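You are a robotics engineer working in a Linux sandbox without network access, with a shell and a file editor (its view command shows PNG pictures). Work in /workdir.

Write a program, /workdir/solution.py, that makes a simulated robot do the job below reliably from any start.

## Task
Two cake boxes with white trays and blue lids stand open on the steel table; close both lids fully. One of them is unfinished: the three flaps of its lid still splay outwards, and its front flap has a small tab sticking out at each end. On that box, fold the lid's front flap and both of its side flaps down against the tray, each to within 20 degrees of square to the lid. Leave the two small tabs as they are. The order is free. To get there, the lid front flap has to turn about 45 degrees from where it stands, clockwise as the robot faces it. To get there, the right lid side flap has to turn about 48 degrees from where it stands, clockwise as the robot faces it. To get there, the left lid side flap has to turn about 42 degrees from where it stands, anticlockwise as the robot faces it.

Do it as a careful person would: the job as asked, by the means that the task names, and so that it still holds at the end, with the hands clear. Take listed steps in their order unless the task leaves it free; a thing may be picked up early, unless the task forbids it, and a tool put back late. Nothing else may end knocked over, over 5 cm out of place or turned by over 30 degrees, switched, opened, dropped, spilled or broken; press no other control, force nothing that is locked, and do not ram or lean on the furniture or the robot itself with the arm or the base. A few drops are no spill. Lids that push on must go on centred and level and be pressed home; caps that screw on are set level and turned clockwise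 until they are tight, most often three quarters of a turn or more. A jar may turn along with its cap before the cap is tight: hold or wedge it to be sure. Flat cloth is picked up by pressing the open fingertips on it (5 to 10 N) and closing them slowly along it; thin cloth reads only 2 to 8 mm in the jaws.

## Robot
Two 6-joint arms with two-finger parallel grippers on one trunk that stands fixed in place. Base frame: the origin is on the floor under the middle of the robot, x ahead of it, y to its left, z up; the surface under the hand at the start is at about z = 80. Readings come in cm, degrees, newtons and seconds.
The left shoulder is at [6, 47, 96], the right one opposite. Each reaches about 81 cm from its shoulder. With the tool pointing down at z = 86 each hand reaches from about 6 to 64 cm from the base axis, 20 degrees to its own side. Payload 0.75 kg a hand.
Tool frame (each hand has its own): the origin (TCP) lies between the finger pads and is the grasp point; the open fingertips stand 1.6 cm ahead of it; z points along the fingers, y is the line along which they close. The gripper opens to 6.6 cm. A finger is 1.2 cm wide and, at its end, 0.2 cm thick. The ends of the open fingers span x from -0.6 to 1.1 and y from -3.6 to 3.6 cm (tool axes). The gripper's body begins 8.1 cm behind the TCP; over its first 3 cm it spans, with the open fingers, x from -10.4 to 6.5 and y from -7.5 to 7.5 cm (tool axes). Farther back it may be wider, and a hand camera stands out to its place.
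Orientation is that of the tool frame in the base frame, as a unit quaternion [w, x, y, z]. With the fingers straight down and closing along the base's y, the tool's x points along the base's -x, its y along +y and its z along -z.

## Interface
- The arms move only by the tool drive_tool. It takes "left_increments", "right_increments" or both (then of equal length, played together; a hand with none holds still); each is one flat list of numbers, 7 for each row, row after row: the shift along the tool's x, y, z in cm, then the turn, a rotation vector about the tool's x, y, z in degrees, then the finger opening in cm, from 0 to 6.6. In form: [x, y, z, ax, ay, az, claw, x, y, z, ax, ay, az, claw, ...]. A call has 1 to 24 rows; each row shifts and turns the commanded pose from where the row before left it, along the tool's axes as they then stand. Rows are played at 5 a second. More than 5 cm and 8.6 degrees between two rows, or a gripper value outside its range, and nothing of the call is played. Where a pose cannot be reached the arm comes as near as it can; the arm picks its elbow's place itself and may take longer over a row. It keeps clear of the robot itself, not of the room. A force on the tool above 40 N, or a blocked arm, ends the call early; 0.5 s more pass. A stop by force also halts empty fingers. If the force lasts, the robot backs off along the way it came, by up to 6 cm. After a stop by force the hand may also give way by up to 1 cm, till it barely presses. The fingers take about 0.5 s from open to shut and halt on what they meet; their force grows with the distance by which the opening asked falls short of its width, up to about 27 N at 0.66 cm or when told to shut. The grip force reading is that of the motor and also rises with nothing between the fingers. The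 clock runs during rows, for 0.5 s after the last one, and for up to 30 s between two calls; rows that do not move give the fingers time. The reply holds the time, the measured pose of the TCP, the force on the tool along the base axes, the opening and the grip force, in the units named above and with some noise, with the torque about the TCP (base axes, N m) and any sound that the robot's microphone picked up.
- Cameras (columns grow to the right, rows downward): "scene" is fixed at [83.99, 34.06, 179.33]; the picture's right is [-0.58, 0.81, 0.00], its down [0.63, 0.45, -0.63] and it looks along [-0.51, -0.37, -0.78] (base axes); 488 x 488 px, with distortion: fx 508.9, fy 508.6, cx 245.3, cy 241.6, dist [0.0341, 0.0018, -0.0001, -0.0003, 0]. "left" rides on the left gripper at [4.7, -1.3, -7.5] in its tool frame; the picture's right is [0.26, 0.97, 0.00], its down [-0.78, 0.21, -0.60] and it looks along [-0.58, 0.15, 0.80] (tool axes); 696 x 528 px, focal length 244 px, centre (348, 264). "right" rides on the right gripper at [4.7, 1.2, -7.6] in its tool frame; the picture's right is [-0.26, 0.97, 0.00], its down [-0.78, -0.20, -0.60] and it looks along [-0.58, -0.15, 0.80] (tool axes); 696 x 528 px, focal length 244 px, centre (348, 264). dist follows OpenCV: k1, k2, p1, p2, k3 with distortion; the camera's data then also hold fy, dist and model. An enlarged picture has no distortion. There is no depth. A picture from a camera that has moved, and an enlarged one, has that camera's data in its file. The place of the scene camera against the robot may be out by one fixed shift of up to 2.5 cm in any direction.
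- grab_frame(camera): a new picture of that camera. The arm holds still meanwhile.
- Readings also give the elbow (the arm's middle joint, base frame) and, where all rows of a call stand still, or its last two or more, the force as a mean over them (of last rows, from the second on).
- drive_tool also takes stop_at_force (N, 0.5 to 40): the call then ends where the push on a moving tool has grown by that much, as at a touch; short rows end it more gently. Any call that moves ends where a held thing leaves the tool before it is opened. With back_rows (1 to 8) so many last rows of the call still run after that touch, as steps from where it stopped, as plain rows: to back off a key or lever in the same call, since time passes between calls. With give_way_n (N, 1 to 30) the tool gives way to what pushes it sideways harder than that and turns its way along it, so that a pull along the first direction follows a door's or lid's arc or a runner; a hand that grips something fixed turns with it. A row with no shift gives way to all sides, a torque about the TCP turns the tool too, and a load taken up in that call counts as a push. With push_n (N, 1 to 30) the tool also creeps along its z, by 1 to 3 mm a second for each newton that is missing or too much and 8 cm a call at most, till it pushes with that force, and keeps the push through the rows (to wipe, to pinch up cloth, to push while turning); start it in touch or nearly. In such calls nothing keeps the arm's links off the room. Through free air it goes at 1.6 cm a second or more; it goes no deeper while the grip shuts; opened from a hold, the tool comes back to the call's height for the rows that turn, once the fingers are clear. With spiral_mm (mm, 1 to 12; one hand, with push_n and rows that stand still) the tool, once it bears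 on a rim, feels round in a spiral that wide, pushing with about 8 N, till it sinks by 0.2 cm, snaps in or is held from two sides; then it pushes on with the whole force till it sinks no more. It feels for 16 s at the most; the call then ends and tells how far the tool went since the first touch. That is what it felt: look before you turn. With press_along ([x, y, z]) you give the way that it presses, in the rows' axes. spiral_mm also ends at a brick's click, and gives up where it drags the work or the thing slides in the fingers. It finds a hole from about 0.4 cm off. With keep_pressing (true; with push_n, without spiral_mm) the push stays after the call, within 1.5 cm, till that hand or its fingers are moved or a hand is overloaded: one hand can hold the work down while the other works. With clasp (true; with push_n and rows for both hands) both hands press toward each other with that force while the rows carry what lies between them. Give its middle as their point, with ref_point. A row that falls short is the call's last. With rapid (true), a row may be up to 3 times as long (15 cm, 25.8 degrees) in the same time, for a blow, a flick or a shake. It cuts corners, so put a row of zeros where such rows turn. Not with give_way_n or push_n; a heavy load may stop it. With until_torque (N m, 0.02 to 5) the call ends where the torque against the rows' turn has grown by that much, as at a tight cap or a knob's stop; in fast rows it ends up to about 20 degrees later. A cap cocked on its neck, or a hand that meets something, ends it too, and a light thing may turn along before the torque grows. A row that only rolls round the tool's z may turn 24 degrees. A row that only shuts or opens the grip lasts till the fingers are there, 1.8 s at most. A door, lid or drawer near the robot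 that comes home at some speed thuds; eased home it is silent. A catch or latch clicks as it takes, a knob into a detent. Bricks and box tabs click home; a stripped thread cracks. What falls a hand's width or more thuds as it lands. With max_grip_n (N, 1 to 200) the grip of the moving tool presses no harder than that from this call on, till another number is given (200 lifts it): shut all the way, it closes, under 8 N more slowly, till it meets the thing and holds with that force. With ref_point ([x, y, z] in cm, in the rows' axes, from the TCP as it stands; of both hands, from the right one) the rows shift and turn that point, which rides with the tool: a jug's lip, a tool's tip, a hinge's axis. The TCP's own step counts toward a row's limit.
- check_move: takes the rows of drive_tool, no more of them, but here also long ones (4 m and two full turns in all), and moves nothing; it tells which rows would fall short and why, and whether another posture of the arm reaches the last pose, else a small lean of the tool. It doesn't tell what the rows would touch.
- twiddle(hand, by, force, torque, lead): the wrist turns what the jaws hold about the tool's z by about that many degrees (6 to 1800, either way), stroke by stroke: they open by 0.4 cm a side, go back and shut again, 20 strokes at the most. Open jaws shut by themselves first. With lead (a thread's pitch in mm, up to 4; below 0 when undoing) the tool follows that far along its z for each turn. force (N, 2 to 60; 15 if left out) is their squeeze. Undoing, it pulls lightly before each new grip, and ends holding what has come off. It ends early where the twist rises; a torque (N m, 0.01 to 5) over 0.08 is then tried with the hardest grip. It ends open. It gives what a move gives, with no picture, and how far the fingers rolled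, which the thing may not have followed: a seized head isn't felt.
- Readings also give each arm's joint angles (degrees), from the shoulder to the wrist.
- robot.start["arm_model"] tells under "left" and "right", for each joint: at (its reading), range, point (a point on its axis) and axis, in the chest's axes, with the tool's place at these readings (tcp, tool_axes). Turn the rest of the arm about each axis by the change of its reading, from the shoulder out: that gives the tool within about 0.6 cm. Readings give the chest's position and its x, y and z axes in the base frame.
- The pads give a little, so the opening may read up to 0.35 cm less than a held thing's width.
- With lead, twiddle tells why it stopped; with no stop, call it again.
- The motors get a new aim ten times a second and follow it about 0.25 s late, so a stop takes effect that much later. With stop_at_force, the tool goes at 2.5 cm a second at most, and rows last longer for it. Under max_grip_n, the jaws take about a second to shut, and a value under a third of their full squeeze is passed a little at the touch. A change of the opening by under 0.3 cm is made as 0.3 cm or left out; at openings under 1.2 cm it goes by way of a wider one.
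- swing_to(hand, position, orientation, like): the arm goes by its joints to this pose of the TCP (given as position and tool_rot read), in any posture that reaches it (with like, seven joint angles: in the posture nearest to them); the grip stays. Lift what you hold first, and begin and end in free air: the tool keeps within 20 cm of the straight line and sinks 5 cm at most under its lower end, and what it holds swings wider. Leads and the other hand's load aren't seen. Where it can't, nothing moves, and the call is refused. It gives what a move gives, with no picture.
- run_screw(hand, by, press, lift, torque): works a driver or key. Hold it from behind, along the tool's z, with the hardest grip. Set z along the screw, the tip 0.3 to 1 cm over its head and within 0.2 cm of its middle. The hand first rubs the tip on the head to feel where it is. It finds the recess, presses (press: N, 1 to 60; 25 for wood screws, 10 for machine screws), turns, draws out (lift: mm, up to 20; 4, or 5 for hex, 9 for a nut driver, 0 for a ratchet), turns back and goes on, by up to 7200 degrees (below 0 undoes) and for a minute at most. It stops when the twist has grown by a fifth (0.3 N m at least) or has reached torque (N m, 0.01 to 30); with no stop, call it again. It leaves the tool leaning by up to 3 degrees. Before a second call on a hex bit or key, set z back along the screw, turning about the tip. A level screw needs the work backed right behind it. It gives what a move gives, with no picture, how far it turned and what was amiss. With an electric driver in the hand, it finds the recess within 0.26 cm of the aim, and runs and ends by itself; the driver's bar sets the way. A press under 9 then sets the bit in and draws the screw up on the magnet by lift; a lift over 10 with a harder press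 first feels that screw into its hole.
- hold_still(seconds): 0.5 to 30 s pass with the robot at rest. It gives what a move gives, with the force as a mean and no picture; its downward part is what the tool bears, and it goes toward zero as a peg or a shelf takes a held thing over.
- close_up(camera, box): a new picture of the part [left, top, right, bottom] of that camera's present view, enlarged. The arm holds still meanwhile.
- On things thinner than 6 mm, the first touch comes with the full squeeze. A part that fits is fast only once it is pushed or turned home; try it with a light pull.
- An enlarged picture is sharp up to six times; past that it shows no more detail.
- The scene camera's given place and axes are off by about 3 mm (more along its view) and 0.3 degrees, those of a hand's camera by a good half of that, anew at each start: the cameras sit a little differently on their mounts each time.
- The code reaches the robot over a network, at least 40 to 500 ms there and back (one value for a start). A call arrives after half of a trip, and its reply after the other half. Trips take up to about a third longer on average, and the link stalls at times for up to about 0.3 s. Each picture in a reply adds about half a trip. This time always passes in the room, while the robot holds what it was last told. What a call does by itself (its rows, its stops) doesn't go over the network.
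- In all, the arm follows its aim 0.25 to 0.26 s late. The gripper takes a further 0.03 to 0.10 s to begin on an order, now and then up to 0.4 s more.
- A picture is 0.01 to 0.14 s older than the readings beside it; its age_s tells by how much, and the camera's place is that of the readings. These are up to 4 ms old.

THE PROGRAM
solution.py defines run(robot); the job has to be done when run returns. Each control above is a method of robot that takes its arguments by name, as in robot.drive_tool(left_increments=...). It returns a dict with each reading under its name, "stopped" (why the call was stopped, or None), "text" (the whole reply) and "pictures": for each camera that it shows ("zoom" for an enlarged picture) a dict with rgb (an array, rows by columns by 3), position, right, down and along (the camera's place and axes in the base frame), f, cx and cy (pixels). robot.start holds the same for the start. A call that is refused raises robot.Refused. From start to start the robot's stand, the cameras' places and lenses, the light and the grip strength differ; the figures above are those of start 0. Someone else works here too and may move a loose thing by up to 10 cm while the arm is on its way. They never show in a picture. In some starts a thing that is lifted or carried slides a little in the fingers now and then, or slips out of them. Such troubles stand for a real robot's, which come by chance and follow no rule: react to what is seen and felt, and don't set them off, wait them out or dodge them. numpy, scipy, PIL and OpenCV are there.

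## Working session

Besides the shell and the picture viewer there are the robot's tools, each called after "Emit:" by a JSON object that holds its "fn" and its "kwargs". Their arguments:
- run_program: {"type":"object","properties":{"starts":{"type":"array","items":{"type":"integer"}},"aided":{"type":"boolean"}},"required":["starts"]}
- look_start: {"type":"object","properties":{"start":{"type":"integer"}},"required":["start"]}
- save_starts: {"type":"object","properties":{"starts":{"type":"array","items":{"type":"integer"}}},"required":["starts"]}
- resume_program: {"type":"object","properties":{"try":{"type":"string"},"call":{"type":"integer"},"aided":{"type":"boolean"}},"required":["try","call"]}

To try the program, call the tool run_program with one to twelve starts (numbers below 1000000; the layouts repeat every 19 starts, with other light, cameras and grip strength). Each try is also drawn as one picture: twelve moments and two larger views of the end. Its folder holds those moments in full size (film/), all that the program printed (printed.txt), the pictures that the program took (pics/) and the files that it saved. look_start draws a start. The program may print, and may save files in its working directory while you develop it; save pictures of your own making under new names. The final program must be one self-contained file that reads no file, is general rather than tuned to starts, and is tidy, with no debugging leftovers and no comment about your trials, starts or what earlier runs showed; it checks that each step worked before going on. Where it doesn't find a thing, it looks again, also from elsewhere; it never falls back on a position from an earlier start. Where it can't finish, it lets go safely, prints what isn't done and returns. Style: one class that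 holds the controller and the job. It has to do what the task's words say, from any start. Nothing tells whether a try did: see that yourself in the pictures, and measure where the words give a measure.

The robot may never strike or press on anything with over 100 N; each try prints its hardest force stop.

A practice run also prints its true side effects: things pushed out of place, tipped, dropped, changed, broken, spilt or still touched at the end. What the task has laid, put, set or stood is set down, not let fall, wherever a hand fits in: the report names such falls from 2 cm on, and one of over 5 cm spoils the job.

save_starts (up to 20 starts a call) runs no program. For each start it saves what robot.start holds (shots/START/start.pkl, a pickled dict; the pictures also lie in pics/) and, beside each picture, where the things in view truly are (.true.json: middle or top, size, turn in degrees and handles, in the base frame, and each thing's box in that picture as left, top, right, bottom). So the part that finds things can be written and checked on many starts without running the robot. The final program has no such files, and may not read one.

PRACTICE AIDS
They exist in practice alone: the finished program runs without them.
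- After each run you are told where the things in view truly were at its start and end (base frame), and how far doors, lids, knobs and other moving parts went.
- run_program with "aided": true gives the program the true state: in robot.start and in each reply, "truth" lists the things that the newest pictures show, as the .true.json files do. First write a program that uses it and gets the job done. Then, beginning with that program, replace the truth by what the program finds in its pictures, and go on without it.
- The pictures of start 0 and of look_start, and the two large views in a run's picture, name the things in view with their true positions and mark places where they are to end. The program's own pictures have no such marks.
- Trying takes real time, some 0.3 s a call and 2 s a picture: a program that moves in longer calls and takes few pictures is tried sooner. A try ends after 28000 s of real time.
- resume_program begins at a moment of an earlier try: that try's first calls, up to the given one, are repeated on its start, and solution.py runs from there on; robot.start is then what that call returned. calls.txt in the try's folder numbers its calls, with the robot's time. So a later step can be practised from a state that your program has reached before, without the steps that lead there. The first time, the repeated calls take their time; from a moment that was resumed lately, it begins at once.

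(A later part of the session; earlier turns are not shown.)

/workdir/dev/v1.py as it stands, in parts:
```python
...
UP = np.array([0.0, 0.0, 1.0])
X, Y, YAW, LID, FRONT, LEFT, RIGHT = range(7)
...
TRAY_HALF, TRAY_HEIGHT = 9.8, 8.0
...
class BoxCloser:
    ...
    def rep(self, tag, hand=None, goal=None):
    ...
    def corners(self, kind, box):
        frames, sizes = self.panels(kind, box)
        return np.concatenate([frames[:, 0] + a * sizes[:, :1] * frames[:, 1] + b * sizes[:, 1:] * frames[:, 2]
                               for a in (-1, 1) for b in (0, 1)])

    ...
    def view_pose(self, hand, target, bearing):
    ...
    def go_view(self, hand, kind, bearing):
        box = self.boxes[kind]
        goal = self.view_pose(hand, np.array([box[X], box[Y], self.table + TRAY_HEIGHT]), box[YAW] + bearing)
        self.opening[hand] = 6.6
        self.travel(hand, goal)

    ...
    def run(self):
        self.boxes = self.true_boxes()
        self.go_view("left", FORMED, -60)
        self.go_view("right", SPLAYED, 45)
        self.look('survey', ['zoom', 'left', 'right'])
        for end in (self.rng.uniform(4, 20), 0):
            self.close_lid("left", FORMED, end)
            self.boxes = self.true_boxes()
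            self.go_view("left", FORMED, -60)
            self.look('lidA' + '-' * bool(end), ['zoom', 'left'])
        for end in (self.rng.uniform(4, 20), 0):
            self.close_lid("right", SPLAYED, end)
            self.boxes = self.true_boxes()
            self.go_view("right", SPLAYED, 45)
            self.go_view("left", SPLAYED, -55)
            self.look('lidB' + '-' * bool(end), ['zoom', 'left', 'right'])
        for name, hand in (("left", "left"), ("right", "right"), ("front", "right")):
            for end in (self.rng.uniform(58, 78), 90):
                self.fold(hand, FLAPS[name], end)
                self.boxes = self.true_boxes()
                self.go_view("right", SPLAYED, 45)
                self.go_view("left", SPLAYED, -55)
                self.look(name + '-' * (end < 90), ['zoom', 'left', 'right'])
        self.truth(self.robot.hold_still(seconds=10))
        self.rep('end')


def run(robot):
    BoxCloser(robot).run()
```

```bash
cd /workdir && cat runs/008_start0/printed.txt | cut -c1-260 | head -120; cat dev/show.py
```

```text
   choose left n 102 cost 0.00 room 16.16 own 0.00 dir [ 0.29 -0.5  -0.82] roll 0.0 tip [ 27.26  37.64 113.39] q [ -4.95 -38.14 113.26  31.29  88.64 -30.2 ]
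   travel left ends [18.78 16.16] lack 0.00 best 0 of 270
   choose right n 77 cost 0.00 room 14.86 own 0.00 dir [ 0.41  0.41 -0.82] roll 0.0 tip [ 39.47 -28.78 113.06] q [ 21.03 -17.22  99.11  14.74  66.26 -12.55]
   travel right ends [19.26 14.86] lack 0.00 best 0 of 283
look survey t=8.1 A[41.  19.   0.  59.6] B[ 56.9 -13.    0.   36.   45.   48.   42. ] tabs 0.0 0.0 bw 90.9 lw 90.0
   choose left n 152 cost 0.24 room 9.44 own 0.00 dir [ 0. -0. -1.] roll 0.0 tip [35.5  22.   96.42] q [40.29  6.93 96.91  0.   76.2  -0.04]
   travel left ends [16.38  5.17] lack 0.00 best 0 of 266
pre t=14.9 A[41.  19.   0.  59.6] B[ 56.9 -13.    0.   36.   45.   48.   42. ] tabs 0.0 0.0 l tip [ 46.17  21.96 106.63] F [ 15.3 -10.3   3.8] err [ 0.01 -0.04 -0.19]
lid t=18.0 A[41.  19.   0.  59.6] B[ 56.9 -13.    0.   36.   45.   48.   42. ] tabs 0.0 0.0 l tip [ 43.93  22.1  102.68] F [ 19.5 -12.5   7.7] err [-0.06  0.1   0.12]
lid t=19.1 A[41.  19.   0.  58.2] B[ 56.9 -13.    0.   36.   45.   48.   42. ] tabs 0.0 0.0 l tip [ 42.96  22.17 101.96] F [ 18.4 -11.2   7. ] err [0.08 0.17 0.06]
lid t=20.7 A[41.  19.   0.  49.1] B[ 56.9 -13.    0.   36.   45.   48.   42. ] tabs 0.0 0.0 l tip [ 40.8   21.97 100.5 ] F [ 17.9 -12.2   4.7] err [ 0.01 -0.03  0.02]
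lid t=22.2 A[41.  19.   0.  40.2] B[ 56.9 -13.    0.   36.   45.   48.   42. ] tabs 0.0 0.0 l tip [38.95 21.96 98.76] F [ 15.2 -11.3   4.4] err [ 0.01 -0.04  0.02]
lid t=23.8 A[41.  19.   0.  31.6] B[ 56.9 -13.    0.   36.   45.   48.   42. ] tabs 0.0 0.0 l tip [37.34 21.99 96.81] F [ 14.  -11.    4.1] err [-0.06 -0.01  0.07]
lid t=25.4 A[41. 19.  0. 23.] B[ 56.9 -13.    0.   36.   45.   48.   42. ] tabs 0.0 0.0 l tip [36.23 22.   94.6 ] F [ 14.6 -10.4   1.3] err [0.04 0.   0.08]
lid t=27.0 A[41.  19.   0.  13.7] B[ 56.9 -13.    0.   36.   45.   48.   42. ] tabs 0.0 0.0 l tip [35.32 22.16 92.08] F [ 3.6 -2.   6.7] err [-0.03  0.16 -0.05]
lid t=28.5 A[41.  19.   0.   5.5] B[ 56.9 -13.    0.   36.   45.   48.   42. ] tabs 0.0 0.0 l tip [34.92 22.06 89.74] F [ 3.4 -1.9  6.8] err [0.04 0.06 0.1 ]
home t=29.5 A[41.  19.   0.   5.3] B[ 56.9 -13.    0.   36.   45.   48.   42. ] tabs 0.0 0.0 l tip [34.83 21.97 89.7 ] F [-0.4  1.2  3.2] err [-0.07 -0.03 -0.04]
up t=31.2 A[41. 19.  0.  5.] B[ 56.9 -13.    0.   36.   45.   48.   42. ] tabs 0.0 0.0 l tip [35.43 21.88 96.29] F [-2.7  0.5 -9.5] err [-0.07 -0.12 -0.13]
   choose left n 102 cost 0.00 room 25.23 own 0.00 dir [ 0.29 -0.5  -0.82] roll 0.0 tip [ 27.26  37.64 113.39] q [ -4.95 -38.14 113.26  31.29  88.64 -30.2 ]
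   travel left ends [ 6.72 25.23] lack 0.00 best 0 of 291
look lidA- t=35.8 A[41. 19.  0.  5.] B[ 56.9 -13.    0.   36.   45.   48.   42. ] tabs 0.0 0.0 bw 90.9 lw 90.0
   choose left n 160 cost 0.00 room 8.10 own 0.00 dir [ 0.12 -0.12 -0.98] roll 0.0 tip [34.8 19.  95. ] q [ 44.21   3.82 104.42  -0.02  61.8   -0.02]
   travel left ends [25.65  6.78] lack 0.00 best 0 of 292
pre t=41.2 A[41. 19.  0.  5.] B[ 56.9 -13.    0.   36.   45.   48.   42. ] tabs 0.0 0.0 lw 90.0 l tip [35.24 18.86 96.19] F [-1.   1.3 -9.3] err [ 0.03 -0.14 -0.19]
lid t=43.6 A[41. 19.  0.  5.] B[ 56.9 -13.    0.   36.   45.   48.   42. ] tabs 0.0 0.0 lw 90.0 l tip [35.06 19.01 90.92] F [ 2.5 -2.7  6.8] err [0.07 0.01 0.03]
lid t=44.9 A[41. 19.  0.  5.] B[ 56.9 -13.    0.   36.   45.   48.   42. ] tabs 0.0 0.0 lw 90.0 l tip [34.9  18.96 89.51] F [ 2.4 -3.7  6.7] err [ 0.02 -0.04 -0.08]
lid t=46.0 A[41.  19.   0.   4.6] B[ 56.9 -13.    0.   36.   45.   48.   42. ] tabs 0.0 0.0 lw 90.0 l tip [34.96 18.93 89.55] F [ 11.4 -11.4  -0.3] err [ 0.08 -0.07 -0.04]
home t=48.5 A[41.  19.   0.   1.1] B[ 56.9 -13.    0.   36.   45.   48.   42. ] tabs 0.0 0.0 lw 90.0 l tip [34.83 19.18 88.35] F [ 3.4 -2.9  7.5] err [0.03 0.18 0.05]
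press t=51.2 A[41.1 18.9  0.  -0. ] B[ 56.9 -13.    0.   36.   45.   48.   42. ] tabs 0.0 0.0 lw 90.0 l tip [34.87 19.09 88.  ] F [ 1.5 -0.9  9.8] err [ 0.07  0.09 -0.3 ]
up t=53.2 A[41. 19.  0. -0.] B[ 56.9 -13.    0.   36.   45.   48.   42. ] tabs 0.0 0.0 lw 90.0 l tip [34.66 18.98 95.56] F [ -1.2   1.  -10. ] err [-0.14 -0.02  0.56]
   choose left n 102 cost 0.00 room 26.84 own 0.00 dir [ 0.29 -0.5  -0.82] roll 0.0 tip [ 27.26  37.64 113.39] q [ -4.95 -38.14 113.26  31.29  88.64 -30.2 ]
   travel left ends [ 7.36 26.84] lack 0.00 best 0 of 293
look lidA t=56.9 A[41. 19.  0. -0.] B[ 56.9 -13.    0.   36.   45.   48.   42. ] tabs 0.0 0.0 bw 90.9 lw 90.0
   choose right n 86 cost 0.64 room 13.18 own 0.00 dir [ 0.23  0.45 -0.87] roll 0.0 tip [ 53.87 -16.    99.85] q [ 26.51  25.06  69.18  19.58  62.32 -15.46]
   travel right ends [14.83  6.1 ] lack 0.00 best 0 of 292
pre t=60.6 A[41. 19. -0. -0.] B[ 56.9 -13.    0.   36.   45.   48.   42. ] tabs 0.0 0.0 bw 90.9 lw 90.0 r tip [ 56.2  -15.97 103.57] F [-23.6 -11.7 -10.3] err [ 0.1   0.03 -0.07]
lid t=63.7 A[41. 19. -0. -0.] B[ 56.9 -13.    0.   36.   45.   48.   42. ] tabs 0.0 0.0 bw 90.9 lw 90.0 r tip [ 54.7  -15.84  97.67] F [24.3 10.8  3.5] err [ 0.06  0.16 -0.95]
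lid t=64.9 A[41. 19. -0. -0.] B[ 56.9 -13.    0.   34.4  45.   48.   42. ] tabs 0.0 0.0 bw 90.9 lw 90.0 r tip [ 53.88 -15.98  97.47] F [23.2 11.1  2.7] err [ 0.01  0.02 -0.09]
lid t=66.4 A[41. 19. -0. -0.] B[ 56.9 -13.    0.   26.4  45.   48.   42. ] tabs 0.0 0.0 bw 90.9 lw 90.0 r tip [ 52.54 -15.96  95.54] F [21.4 10.8  1. ] err [-0.06  0.04 -0.03]
lid t=68.0 A[41. 19. -0. -0.] B[ 56.9 -13.    0.   18.7  45.   48.   42. ] tabs 0.0 0.0 bw 90.9 lw 90.0 r tip [ 51.69 -16.06  93.52] F [20.1  9.7  0.3] err [ 0.05 -0.06  0.1 ]
home t=68.9 A[41. 19. -0. -0.] B[ 56.9 -13.    0.   18.5  45.   48.   42. ] tabs 0.0 0.0 bw 90.9 lw 90.0 r tip [ 51.59 -15.95  93.77] F [-8.9 -4.6 -6.2] err [-0.08  0.05  0.26]
up t=70.7 A[41. 19. -0. -0.] B[ 56.9 -13.    0.   18.5  45.   48.   42. ] tabs 0.0 0.0 bw 90.9 lw 90.0 r tip [ 53.91 -16.12 100.1 ] F [-19.4  -8.5  -6.8] err [ 0.04 -0.12  0.26]
   choose right n 77 cost 0.00 room 20.30 own 0.00 dir [ 0.41  0.41 -0.82] roll 0.0 tip [ 39.47 -28.78 113.06] q [ 21.03 -17.22  99.11  14.74  66.26 -12.55]
   travel right ends [ 7.14 20.3 ] lack 0.00 best 0 of 292
   choose left n 30 cost 0.00 room 19.24 own 0.00 dir [ 0.33 -0.47 -0.82] roll 0.0 tip [ 42.96   6.02 113.  ] q [45.94 15.79 60.06  5.53 69.62 -3.64]
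   travel left ends [27.43 19.24] lack 0.00 best 0 of 288
look lidB- t=78.4 A[41. 19.  0. -0.] B[ 56.9 -13.    0.   18.5  45.   48.   42. ] tabs 0.0 0.0 lw 90.0
   choose right n 118 cost 0.06 room 8.08 own 0.00 dir [ 0.27  0.2  -0.94] roll 0.0 tip [ 50.7 -13.   95. ] q [37.34 27.58 71.35 -0.25 61.12  0.15]
   travel right ends [20.59  6.59] lack 0.00 best 0 of 292
pre t=83.3 A[41. 19.  0. -0.] B[ 56.9 -13.    0.   18.5  45.   48.   42. ] tabs 0.0 0.0 bw 90.9 lw 90.0 r tip [ 52.77 -12.88  99.82] F [-20.7 -15.8  -8.8] err [-0.03  0.12 -0.05]
lid t=85.6 A[41. 19.  0. -0.] B[ 56.9 -13.    0.   18.5  45.   48.   42. ] tabs 0.0 0.0 bw 90.9 lw 90.0 r tip [ 52.   -12.99  93.7 ] F [21.8 15.2  2.8] err [-0.    0.01 -0.8 ]
lid t=86.6 A[41. 19.  0. -0.] B[ 56.9 -13.    0.   16.4  45.   48.   42. ] tabs 0.0 0.0 bw 90.9 lw 90.0 r tip [ 51.58 -13.07  93.04] F [22.1 15.   2.2] err [-0.01 -0.07 -0.23]
lid t=87.9 A[41. 19.  0. -0.] B[ 56.9 -13.    0.    9.8  45.   48.   42. ] tabs 0.0 0.0 bw 90.9 lw 90.0 r tip [ 51.12 -12.95  91.6 ] F [20.  14.8  0.4] err [0.04 0.05 0.15]
   TXT heard: thud
lid t=89.3 A[41. 19.  0. -0.] B[ 56.9 -13.    0.   -0.4  45.   48.   42. ] tabs 0.0 0.0 bw 90.9 lw 90.0 r tip [ 50.79 -13.04  89.89] F [5.1 3.5 5.5] err [ 0.01 -0.04  0.29]
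home t=92.2 A[41. 19.  0. -0.] B[ 56.9 -13.    0.   -0.4  45.   48.   42. ] tabs 0.0 0.0 bw 90.9 lw 90.0 r tip [ 50.68 -12.81  88.75] F [4.7 1.9 7.4] err [-0.02  0.19  0.45]
press t=95.0 A[41. 19.  0. -0.] B[ 57.  -12.9   0.   -0.4  45.   48.   42. ] tabs 0.0 0.0 bw 90.8 lw 90.0 r tip [ 50.75 -12.72  88.07] F [2.4 0.1 9.7] err [ 0.05  0.28 -0.23]
up t=96.7 A[41. 19.  0. -0.] B[ 56.9  -13.02   0.14  -0.4   45.    48.    42.  ] tabs 0.0 0.0 bw 90.8 lw 90.0 r tip [ 50.73 -13.05  94.87] F [-0.9 -0.3 -9.9] err [ 0.03 -0.05 -0.13]
   choose right n 77 cost 0.00 room 26.02 own 0.00 dir [ 0.4   0.41 -0.82] roll 0.0 tip [ 39.49 -28.83 113.07] q [ 20.84 -17.18  99.07  14.93  66.34 -12.7 ]
   travel right ends [ 6.77 26.02] lack 0.00 best 0 of 291
   choose left n 30 cost 0.00 room 24.90 own 0.00 dir [ 0.33 -0.47 -0.82] roll 0.0 tip [ 42.93   5.97 113.  ] q [46.06 15.8  60.04  5.37 69.6  -3.53]
   travel left ends [24.42 24.9 ] lack 0.00 best 0 of 278
look lidB t=101.0 A[41. 19.  0. -0.] B[ 56.9  -13.02   0.14  -0.4   45.    48.    42.  ] tabs 0.0 0.0 bw 90.8 lw 90.0
   choose left n 180 cost 2.22 room 2.41 own 0.00 dir [ 0.12 -0.49 -0.86] roll -30.0 tip [54.72  3.52 94.73] q [35.5  50.41 34.32 20.28 72.75 17.72]
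   choose right n 239 cost 0.03 room 3.86 own 0.00 dir [ 0.28  0.2  -0.94] roll 0.0 tip [ 53.7  -13.03  88.  ] q [35.46 36.02 70.62 -0.   53.41 -0.05]
   travel right ends [26.65  5.87] lack 0.00 best 0 of 291
   travel left ends [13.63  5.53] lack 0.00 best 0 of 239
hold1 t=114.0 A[41. 19.  0. -0.] B[ 56.9  -13.02   0.14  -0.4   45.    48.    42.  ] tabs 0.0 0.0 bw 90.8 lw 90.0 r tip [ 53.7  -13.03  88.98] F [-18.3 -13.6  -2.2] err [ 0.    0.01 -0.02]
hold2 t=116.8 A[41. 19.  0. -0.] B[ 57.  -12.9   0.   -0.6  45.   48.   42. ] tabs 0.0 0.0 bw 90.7 lw 90.0 r tip [ 54.11 -12.85  88.08] F [-4.6 -1.6  7.2] err [0.41 0.19 0.08]
pre t=119.6 A[41. 19.  0. -0.] B[ 57.1 -12.9   0.   -0.6  45.   48.   42. ] tabs 0.0 0.0 bw 90.7 lw 90.0 l tip [54.68  1.69 85.68] F [-23.3  17.6  -0.2] err [-0.05  0.04 -0.08]
fold t=120.7 A[41. 19.  0. -0.] B[ 57.1 -12.9   0.   -0.6  45.   48.   42.1] tabs 0.0 0.0 bw 90.7 lw 90.0 l tip [54.71  1.02 85.16] F [-14.2  11.2   2. ] err [-0.02  0.11  0.07]
fold t=121.8 A[41. 19.  0. -0.] B[ 57.1 -12.9   0.   -0.6  45.1  53.6  42.1] tabs 0.0 0.0 bw 90.6 lw 90.0 l tip [54.78  0.48 84.47] F [-26.8  20.8   1. ] err [ 0.04  0.04 -0.07]
fold t=123.0 A[41. 19.  0. -0.] B[ 57.1 -12.9   0.   -0.6  45.1  63.5  42.1] tabs 0.0 0.0 bw 90.6 lw 90.0 l tip [54.86 -0.1  84.1 ] F [-26.8  23.3   0.5] err [0.12 0.01 0.04]
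out t=124.3 A[41. 19.  0. -0.] B[ 57.1 -12.9   0.   -0.6  45.1  63.8  42.1] tabs 0.0 0.0 bw 90.6 lw 90.0 l tip [54.56  1.62 83.84] F [ 30.1 -22.5  -2.2] err [-0.17 -0.08 -1.06]
hold3 t=126.4 A[41. 19.  0. -0.] B[ 57.1 -12.9   0.   -0.6  45.1  63.8  42.1] tabs 0.0 0.0 bw 90.6 lw 90.0 r tip [ 54.16 -12.83  88.08] F [-1.8 -0.2  8.5] err [0.46 0.2  0.08]
off t=128.2 A[41. 19.  0. -0.] B[ 57.1 -12.9   0.   -0.6  45.1  63.8  42.1] tabs 0.0 0.0 bw 90.6 lw 90.0 r tip [ 53.45 -13.34  92.66] F [-0.1 -0.7 -9.4] err [-0.25 -0.31 -1.34]
   choose right n 77 cost 0.00 room 26.09 own 0.00 dir [ 0.41  0.41 -0.82] roll 0.0 tip [ 39.66 -28.67 113.06] q [ 21.08 -16.8   98.74  14.72  66.21 -12.5 ]
   travel right ends [ 4.59 26.09] lack 0.00 best 0 of 290
   choose left n 30 cost 0.00 room 24.89 own 0.00 dir [ 0.33 -0.47 -0.82] roll 0.0 tip [ 43.15   6.11 113.  ] q [45.67 15.95 59.82  5.68 69.72 -3.73]
   travel left ends [ 9.3  24.89] lack 0.00 best 0 of 243
look left- t=135.8 A[41. 19.  0. -0.] B[ 57.1 -12.9   0.   -0.6  45.1  63.8  42.1] tabs 0.0 0.0 bw 90.6 lw 90.0
   choose left n 195 cost 2.89 room 2.65 own 0.09 dir [ 0.41 -0.59 -0.7 ] roll -60.0 tip [61.    2.15 92.24] q [34.81 49.28 48.05 22.62 41.16 39.31]
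   choose right n 236 cost 0.03 room 5.64 own 0.00 dir [ 0.28  0.2  -0.94] roll 0.0 tip [ 53.9 -12.9  88. ] q [35.45 36.52 69.72 -0.   53.81 -0.05]
   travel right ends [27.03  5.92] lack 0.00 best 0 of 291
   travel left ends [14.43  5.45] lack 0.00 best 0 of 262
hold1 t=147.8 A[41. 19.  0. -0.] B[ 57.1 -12.9   0.   -0.6  45.1  63.8  42.1] tabs 0.0 0.0 bw 90.6 lw 90.0 r tip [ 53.91 -12.8   88.98] F [-19.9 -14.2  -2. ] err [ 0.01  0.1  -0.02]
hold2 t=150.5 A[41. 19.  0. -0.] B[ 57.2 -12.8   0.   -0.7  45.1  63.8  42.1] tabs 0.0 0.0 bw 90.6 lw 90.0 r tip [ 54.29 -12.53  88.07] F [ 7.5  6.1 12.1] err [0.39 0.37 0.07]
pre t=153.2 A[41. 19.  0. -0.] B[ 57.2 -12.8   0.   -0.7  45.1  63.8  42.1] tabs 0.0 0.0 bw 90.6 lw 90.0 l tip [60.97  0.99 84.59] F [-25.7  17.4   2.1] err [-0.02 -0.02 -0.02]
fold t=154.3 A[41. 19.  0. -0.] B[ 57.2 -12.8   0.   -0.7  45.1  63.9  42.1] tabs 0.0 0.0 bw 90.6 lw 90.0 l tip [60.96  0.11 84.17] F [-26.7  19.9   1.7] err [-0.03 -0.01  0.01]
fold t=155.5 A[41. 19.  0. -0.] B[ 57.2 -12.8   0.   -0.7  45.1  70.3  42.1] tabs 0.0 0.0 bw 90.6 lw 90.0 l tip [61.17 -0.19 83.78] F [-22.6  18.3   4.2] err [0.18 0.25 0.  ]
fold t=156.7 A[41. 19.  0. -0.] B[ 57.2 -12.8   0.   -0.7  45.1  83.6  42.1] tabs 0.0 0.0 bw 90.6 lw 90.0 l tip [61.02 -1.09 83.51] F [-27.4  21.    2.7] err [ 0.02 -0.04  0.02]
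push t=157.8 A[41. 19.  0. -0.] B[ 57.2 -12.8   0.   -0.7  45.1  88.2  42.1] tabs 0.0 0.0 bw 90.6 lw 90.0 l tip [61.04 -1.41 83.38] F [-27.4  21.5   2.8] err [ 0.03 -0.02 -0.05]
   TXT heard: thud
push t=159.0 A[41. 19.  0. -0.] B[ 57.2 -12.8   0.   -0.7  45.1  91.8  42.1] tabs 0.0 0.0 bw 90.6 lw 90.0 l tip [61.08 -1.65 83.37] F [-28.1  21.6   2.5] err [ 0.06  0.06 -0.02]
push t=160.1 A[41. 19.  0. -0.] B[ 57.2 -12.9   0.   -0.7  45.1  92.   42.1] tabs 0.0 0.0 bw 90.6 lw 90.0 l tip [61.23 -1.73 83.31] F [-30.5  25.3   4. ] err [ 0.21  0.31 -0.03]
push t=161.4 A[41. 19.  0. -0.] B[ 57.3  -13.    -0.57  -0.7   45.1   92.    42.1 ] tabs 0.1 0.1 bw 90.6 lw 90.0 l tip [61.38 -1.87 83.26] F [-29.1  25.3   2.4] err [ 0.37  0.48 -0.03]
push t=162.8 A[41. 19.  0. -0.] B[ 57.3  -13.11  -1.14  -0.7   45.1   92.    42.1 ] tabs 0.1 0.1 bw 90.6 lw 90.0 l tip [61.55 -2.   83.24] F [-29.2  26.4   2.4] err [0.55 0.65 0.  ]
out t=164.2 A[41. 19.  0. -0.] B[ 57.3  -13.11  -1.14  -0.7   45.1   92.    42.1 ] tabs 0.1 0.1 bw 90.6 lw 90.0 l tip [60.7   0.15 82.1 ] F [ 28.5 -19.3  -6.8] err [-0.3  -0.   -1.14]
hold3 t=166.2 A[41. 19.  0. -0.] B[ 57.3  -13.11  -1.14  -0.7   45.1   92.    42.1 ] tabs 0.1 0.1 bw 90.6 lw 90.0 r tip [ 54.47 -12.76  88.1 ] F [ 3.2  1.4 10.2] err [0.57 0.14 0.1 ]
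off t=167.7 A[41. 19.  0. -0.] B[ 57.2  -13.21  -1.14  -0.7   45.1   92.    42.2 ] tabs 0.1 0.1 bw 90.6 lw 90.0 r tip [ 53.47 -13.19  93.09] F [-1.  -0.4 -9.5] err [-0.43 -0.29 -0.91]
   choose right n 77 cost 0.00 room 26.09 own 0.00 dir [ 0.41  0.4  -0.82] roll 0.0 tip [ 39.5  -28.7  113.05] q [ 21.63 -17.28  99.19  13.76  65.82 -11.74]
   travel right ends [ 5.04 26.09] lack 0.00 best 0 of 290
   choose left n 30 cost 0.00 room 24.90 own 0.00 dir [ 0.32 -0.48 -0.82] roll 0.0 tip [ 43.56   6.02 113.01] q [45.06 16.92 58.36  6.72 70.39 -4.33]
   travel left ends [ 6.36 24.9 ] lack 0.00 best 0 of 258
look left t=175.9 A[41. 19.  0. -0.] B[ 57.2  -13.21  -1.14  -0.7   45.1   92.    42.2 ] tabs 0.1 0.1 bw 90.6 lw 90.0
   choose right n 540 cost 0.02 room 3.53 own 0.00 dir [ 0.01  0.53 -0.85] roll 0.0 tip [ 56.76 -29.52  94.09] q [  6.96  33.09  67.57  32.41  76.61 -22.28]
   choose left n 11 cost 1.61 room 7.34 own 0.00 dir [ 0.41 -0.49 -0.77] roll 0.0 tip [51.12 -7.08 88.  ] q [50.16 51.39 49.41 -0.   39.25 -0.04]
   travel left ends [25.78  5.93] lack 0.00 best 0 of 251
   travel right ends [20.81  7.24] lack 0.00 best 0 of 291
hold1 t=186.8 A[41. 19.  0. -0.] B[ 57.2  -13.21  -1.14  -0.7   45.1   92.    42.2 ] tabs 0.1 0.1 bw 90.6 lw 90.0 l tip [51.05 -6.95 89.16] F [ 5.6 -6.1  6.6] err [-0.07  0.13  0.16]
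hold2 t=189.5 A[41. 19.  0. -0.] B[ 57.3  -13.33  -1.    -0.7   45.1   92.    42.2 ] tabs 0.1 0.1 bw 90.6 lw 90.0 l tip [51.18 -7.08 87.75] F [ 4.5 -4.9  9.7] err [ 0.06  0.01 -0.25]
pre t=194.0 A[41. 19.  0. -0.] B[ 57.3  -13.43  -1.    -0.7   45.2   92.    42.2 ] tabs 0.1 0.1 bw 90.6 lw 90.0 r tip [ 56.63 -28.04  85.97] F [24.2  3.6 -3.5] err [-0.14  0.03 -0.23]
fold t=195.1 A[41. 19.  0. -0.] B[ 57.3  -13.43  -1.    -0.7   45.2   92.    42.2 ] tabs 0.1 0.1 bw 90.6 lw 90.0 r tip [ 57.11 -27.31  86.35] F [-16.7  -3.6   2.6] err [0.31 0.09 0.89]
fold t=196.6 A[41. 19.  0. -0.] B[ 57.3  -13.43  -1.    -0.7   45.2   92.    45.6 ] tabs 0.1 0.1 bw 90.5 lw 90.0 r tip [ 56.78 -26.67  84.81] F [4.7 0.3 6.4] err [-0.05  0.01  0.29]
fold t=198.0 A[41. 19.  0. -0.] B[ 57.3  -13.43  -1.    -0.7   45.2   92.    63.9 ] tabs 0.1 0.1 bw 90.5 lw 90.0 r tip [ 56.83 -25.67  83.81] F [-20.8  -5.3   4.3] err [-0.02  0.08  0.03]
out t=199.3 A[41. 19.  0. -0.] B[ 57.3  -13.43  -1.    -0.7   45.2   92.    64.5 ] tabs 0.1 0.1 bw 90.5 lw 90.0 r tip [ 56.49 -27.59  83.55] F [22.2  5.3 -6.3] err [-0.32  0.04 -0.88]
hold3 t=201.3 A[41. 19.  0. -0.] B[ 57.3  -13.43  -1.    -0.7   45.2   92.    64.5 ] tabs 0.1 0.1 bw 90.5 lw 90.0 l tip [51.22 -7.12 87.74] F [-2.6  3.8 10. ] err [ 0.1  -0.04 -0.26]
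off t=203.0 A[41. 19.  0. -0.] B[ 57.2  -13.31  -1.14  -0.7   45.2   92.    64.5 ] tabs 0.1 0.1 bw 90.5 lw 90.0 l tip [51.08 -6.97 92.61] F [ -2.6   3.1 -10.4] err [-0.05  0.11 -1.39]
   choose right n 77 cost 0.00 room 20.41 own 0.00 dir [ 0.41  0.4  -0.82] roll 0.0 tip [ 39.5  -28.8  113.05] q [ 21.45 -17.35  99.25  13.86  65.87 -11.83]
   travel right ends [ 8.94 20.41] lack 0.00 best 0 of 293
import pickle,sys,cv2,numpy as np
st,D=pickle.load(open(sys.argv[1]+'/data.pkl','rb'))
ims=[]
for d in D:
    if len(sys.argv)>2 and d['tag'] not in sys.argv[2:]: continue
    for c,p in d['pics'].items():
        im=np.zeros((528,696,3),np.uint8); a=p['rgb'][:,:,::-1]; im[:a.shape[0],:a.shape[1]]=a
        cv2.putText(im,d['tag']+' '+c,(5,20),0,0.7,(0,255,0),2); ims.append(im)
while len(ims)%3: ims.append(ims[0]*0)
cv2.imwrite('m.png',np.vstack([np.hstack(ims[i:i+3]) for i in range(0,len(ims),3)]))
```

```bash
cd /workdir && python3 dev/show.py runs/008_start0 survey lidA- prefold && python3 -c "
import cv2
a=cv2.imread('m.png'); print(a.shape); cv2.imwrite('m.png',a[:528*3])"; grep -n "TXT\|STOP" runs/008_start*/printed.txt
```

```text
(2640, 2088, 3)
runs/008_start0/printed.txt:54:   TXT heard: thud
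runs/008_start0/printed.txt:93:   TXT heard: thud
runs/008_start5/printed.txt:42:   TXT heard: thud
runs/008_start5/printed.txt:134:   TXT heard: thud
runs/008_start5/printed.txt:177:   TXT heard: thud
```

View /workdir/m.png

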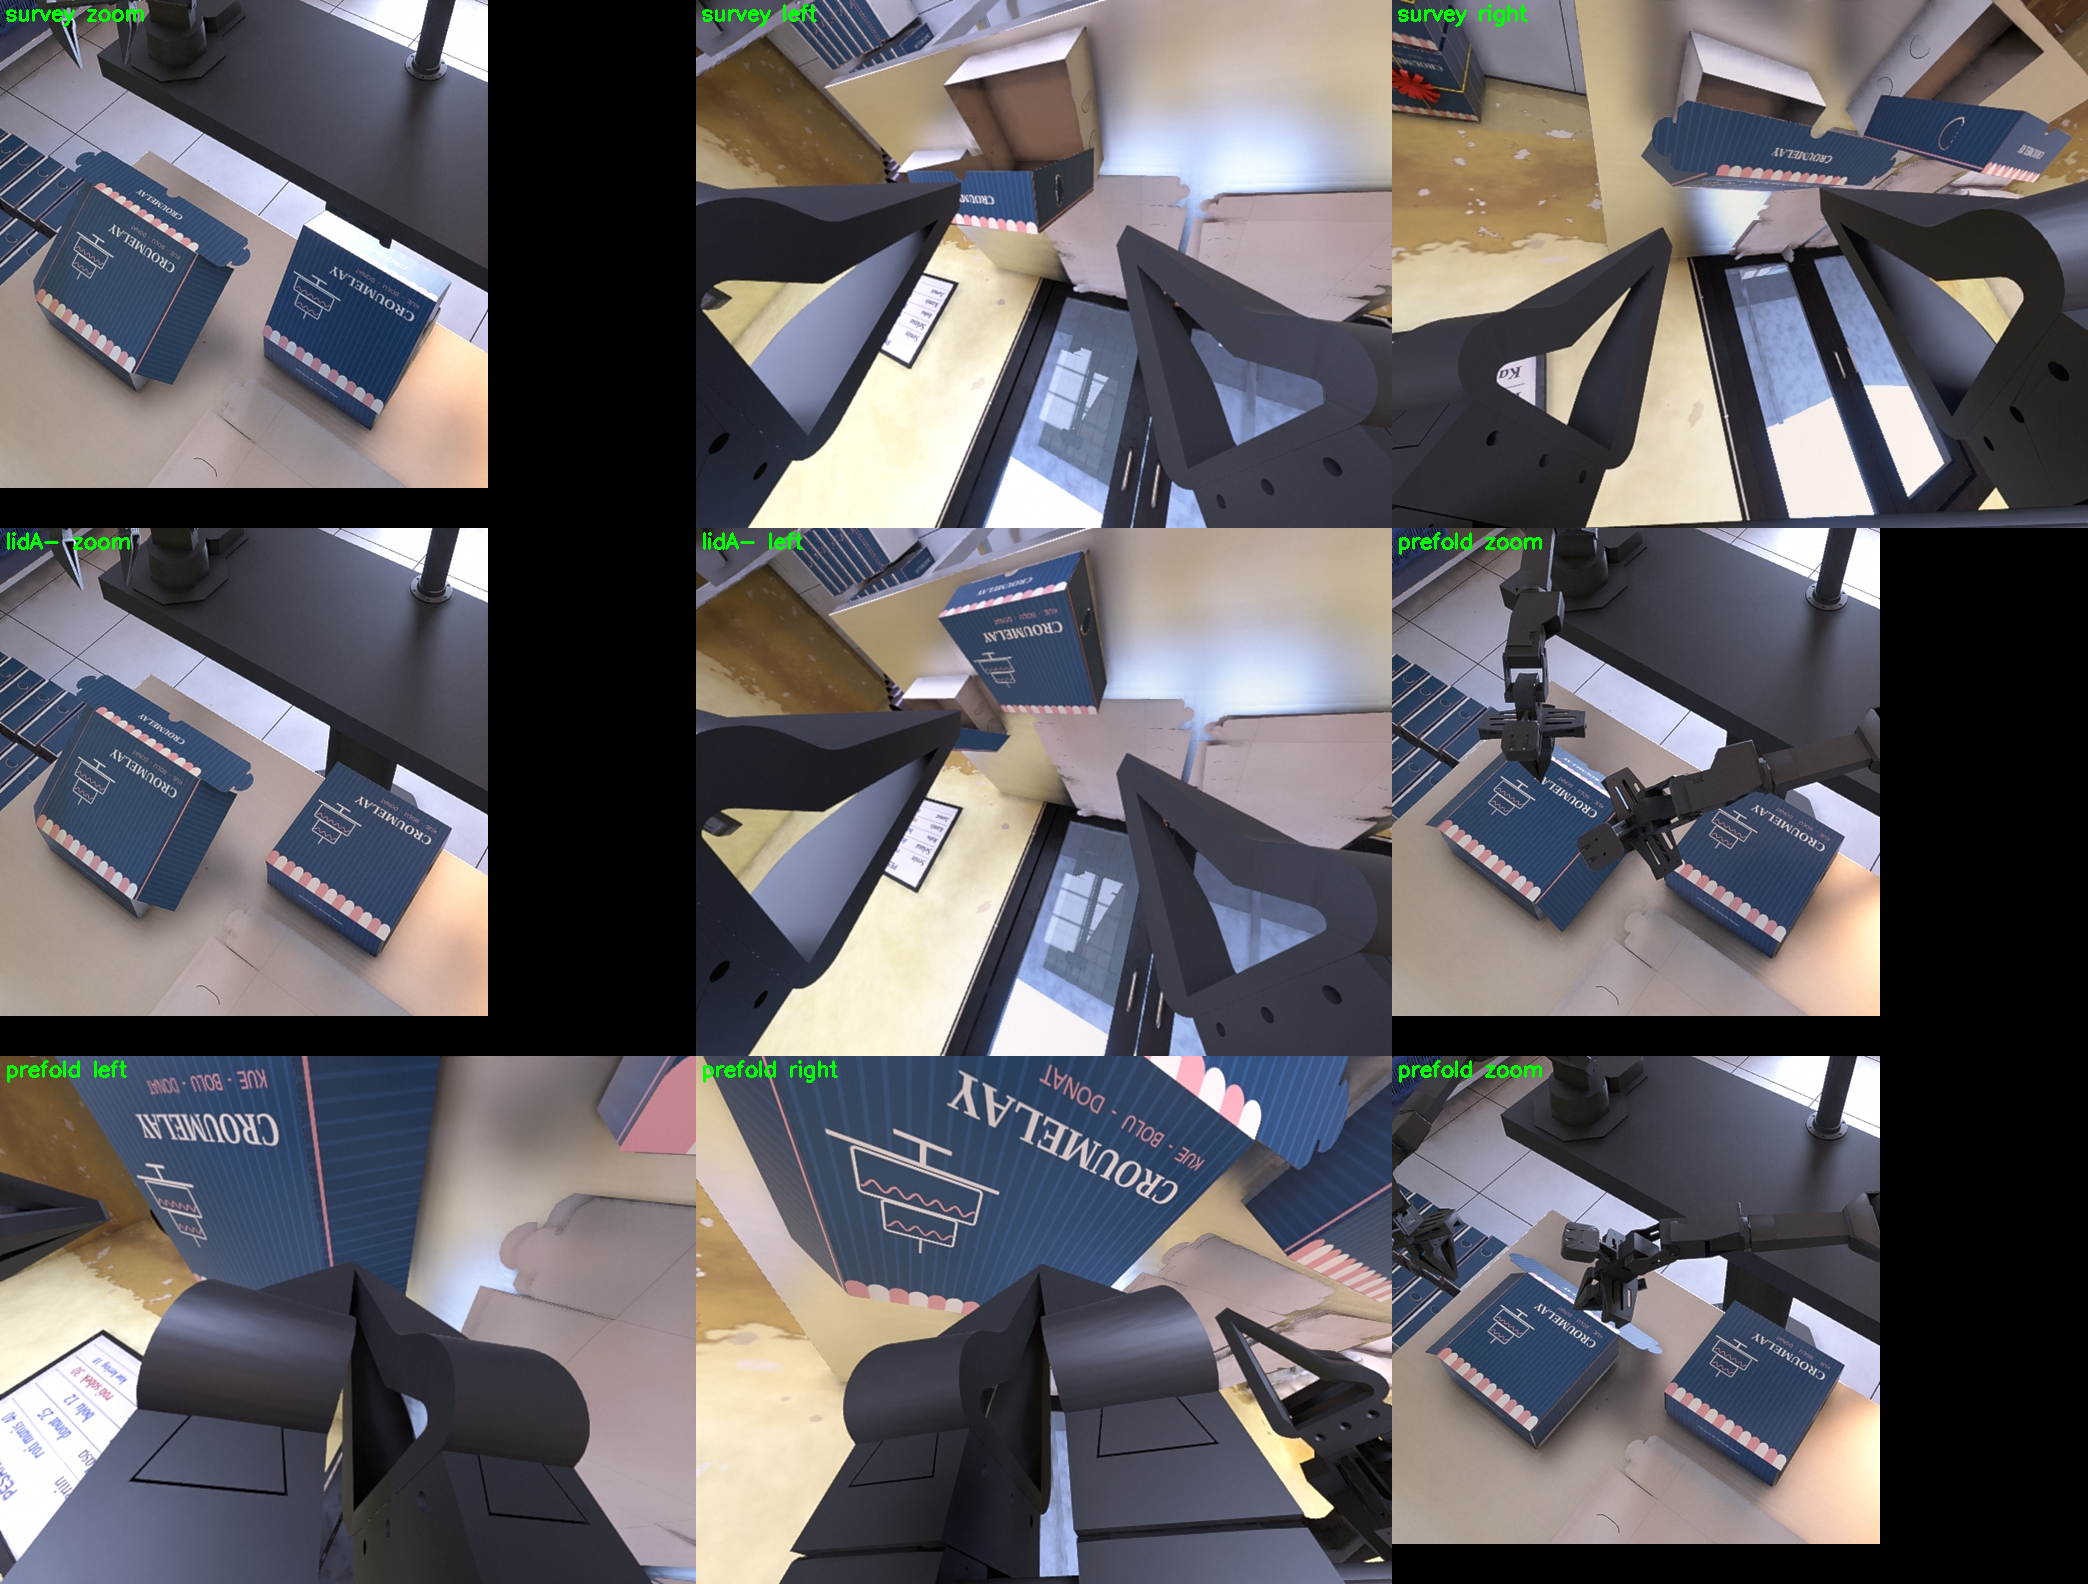

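```bash
cd /workdir && python3 - <<'E'
s=open('dev/v1.py').read()
s=s.replace("goal = self.view_pose(hand, np.array([box[X], box[Y], self.table + TRAY_HEIGHT]), box[YAW] + bearing)",
"corners = self.corners(kind, box)\n        goal = self.view_pose(hand, (corners.min(0) + corners.max(0)) / 2 + 2 * UP, box[YAW] + bearing)")
s=s.replace("        self.rep('end')\n","        self.rep('end')\n        print('.\\n' * 60)\n")
open('dev/v1.py','w').write(s)
E
cp dev/v1.py solution.py; tail -8 solution.py
```

```text
                self.look(name + '-' * (end < 90), ['zoom', 'left', 'right'])
        self.truth(self.robot.hold_still(seconds=10))
        self.rep('end')
        print('.\n' * 60)


def run(robot):
    BoxCloser(robot).run()
```

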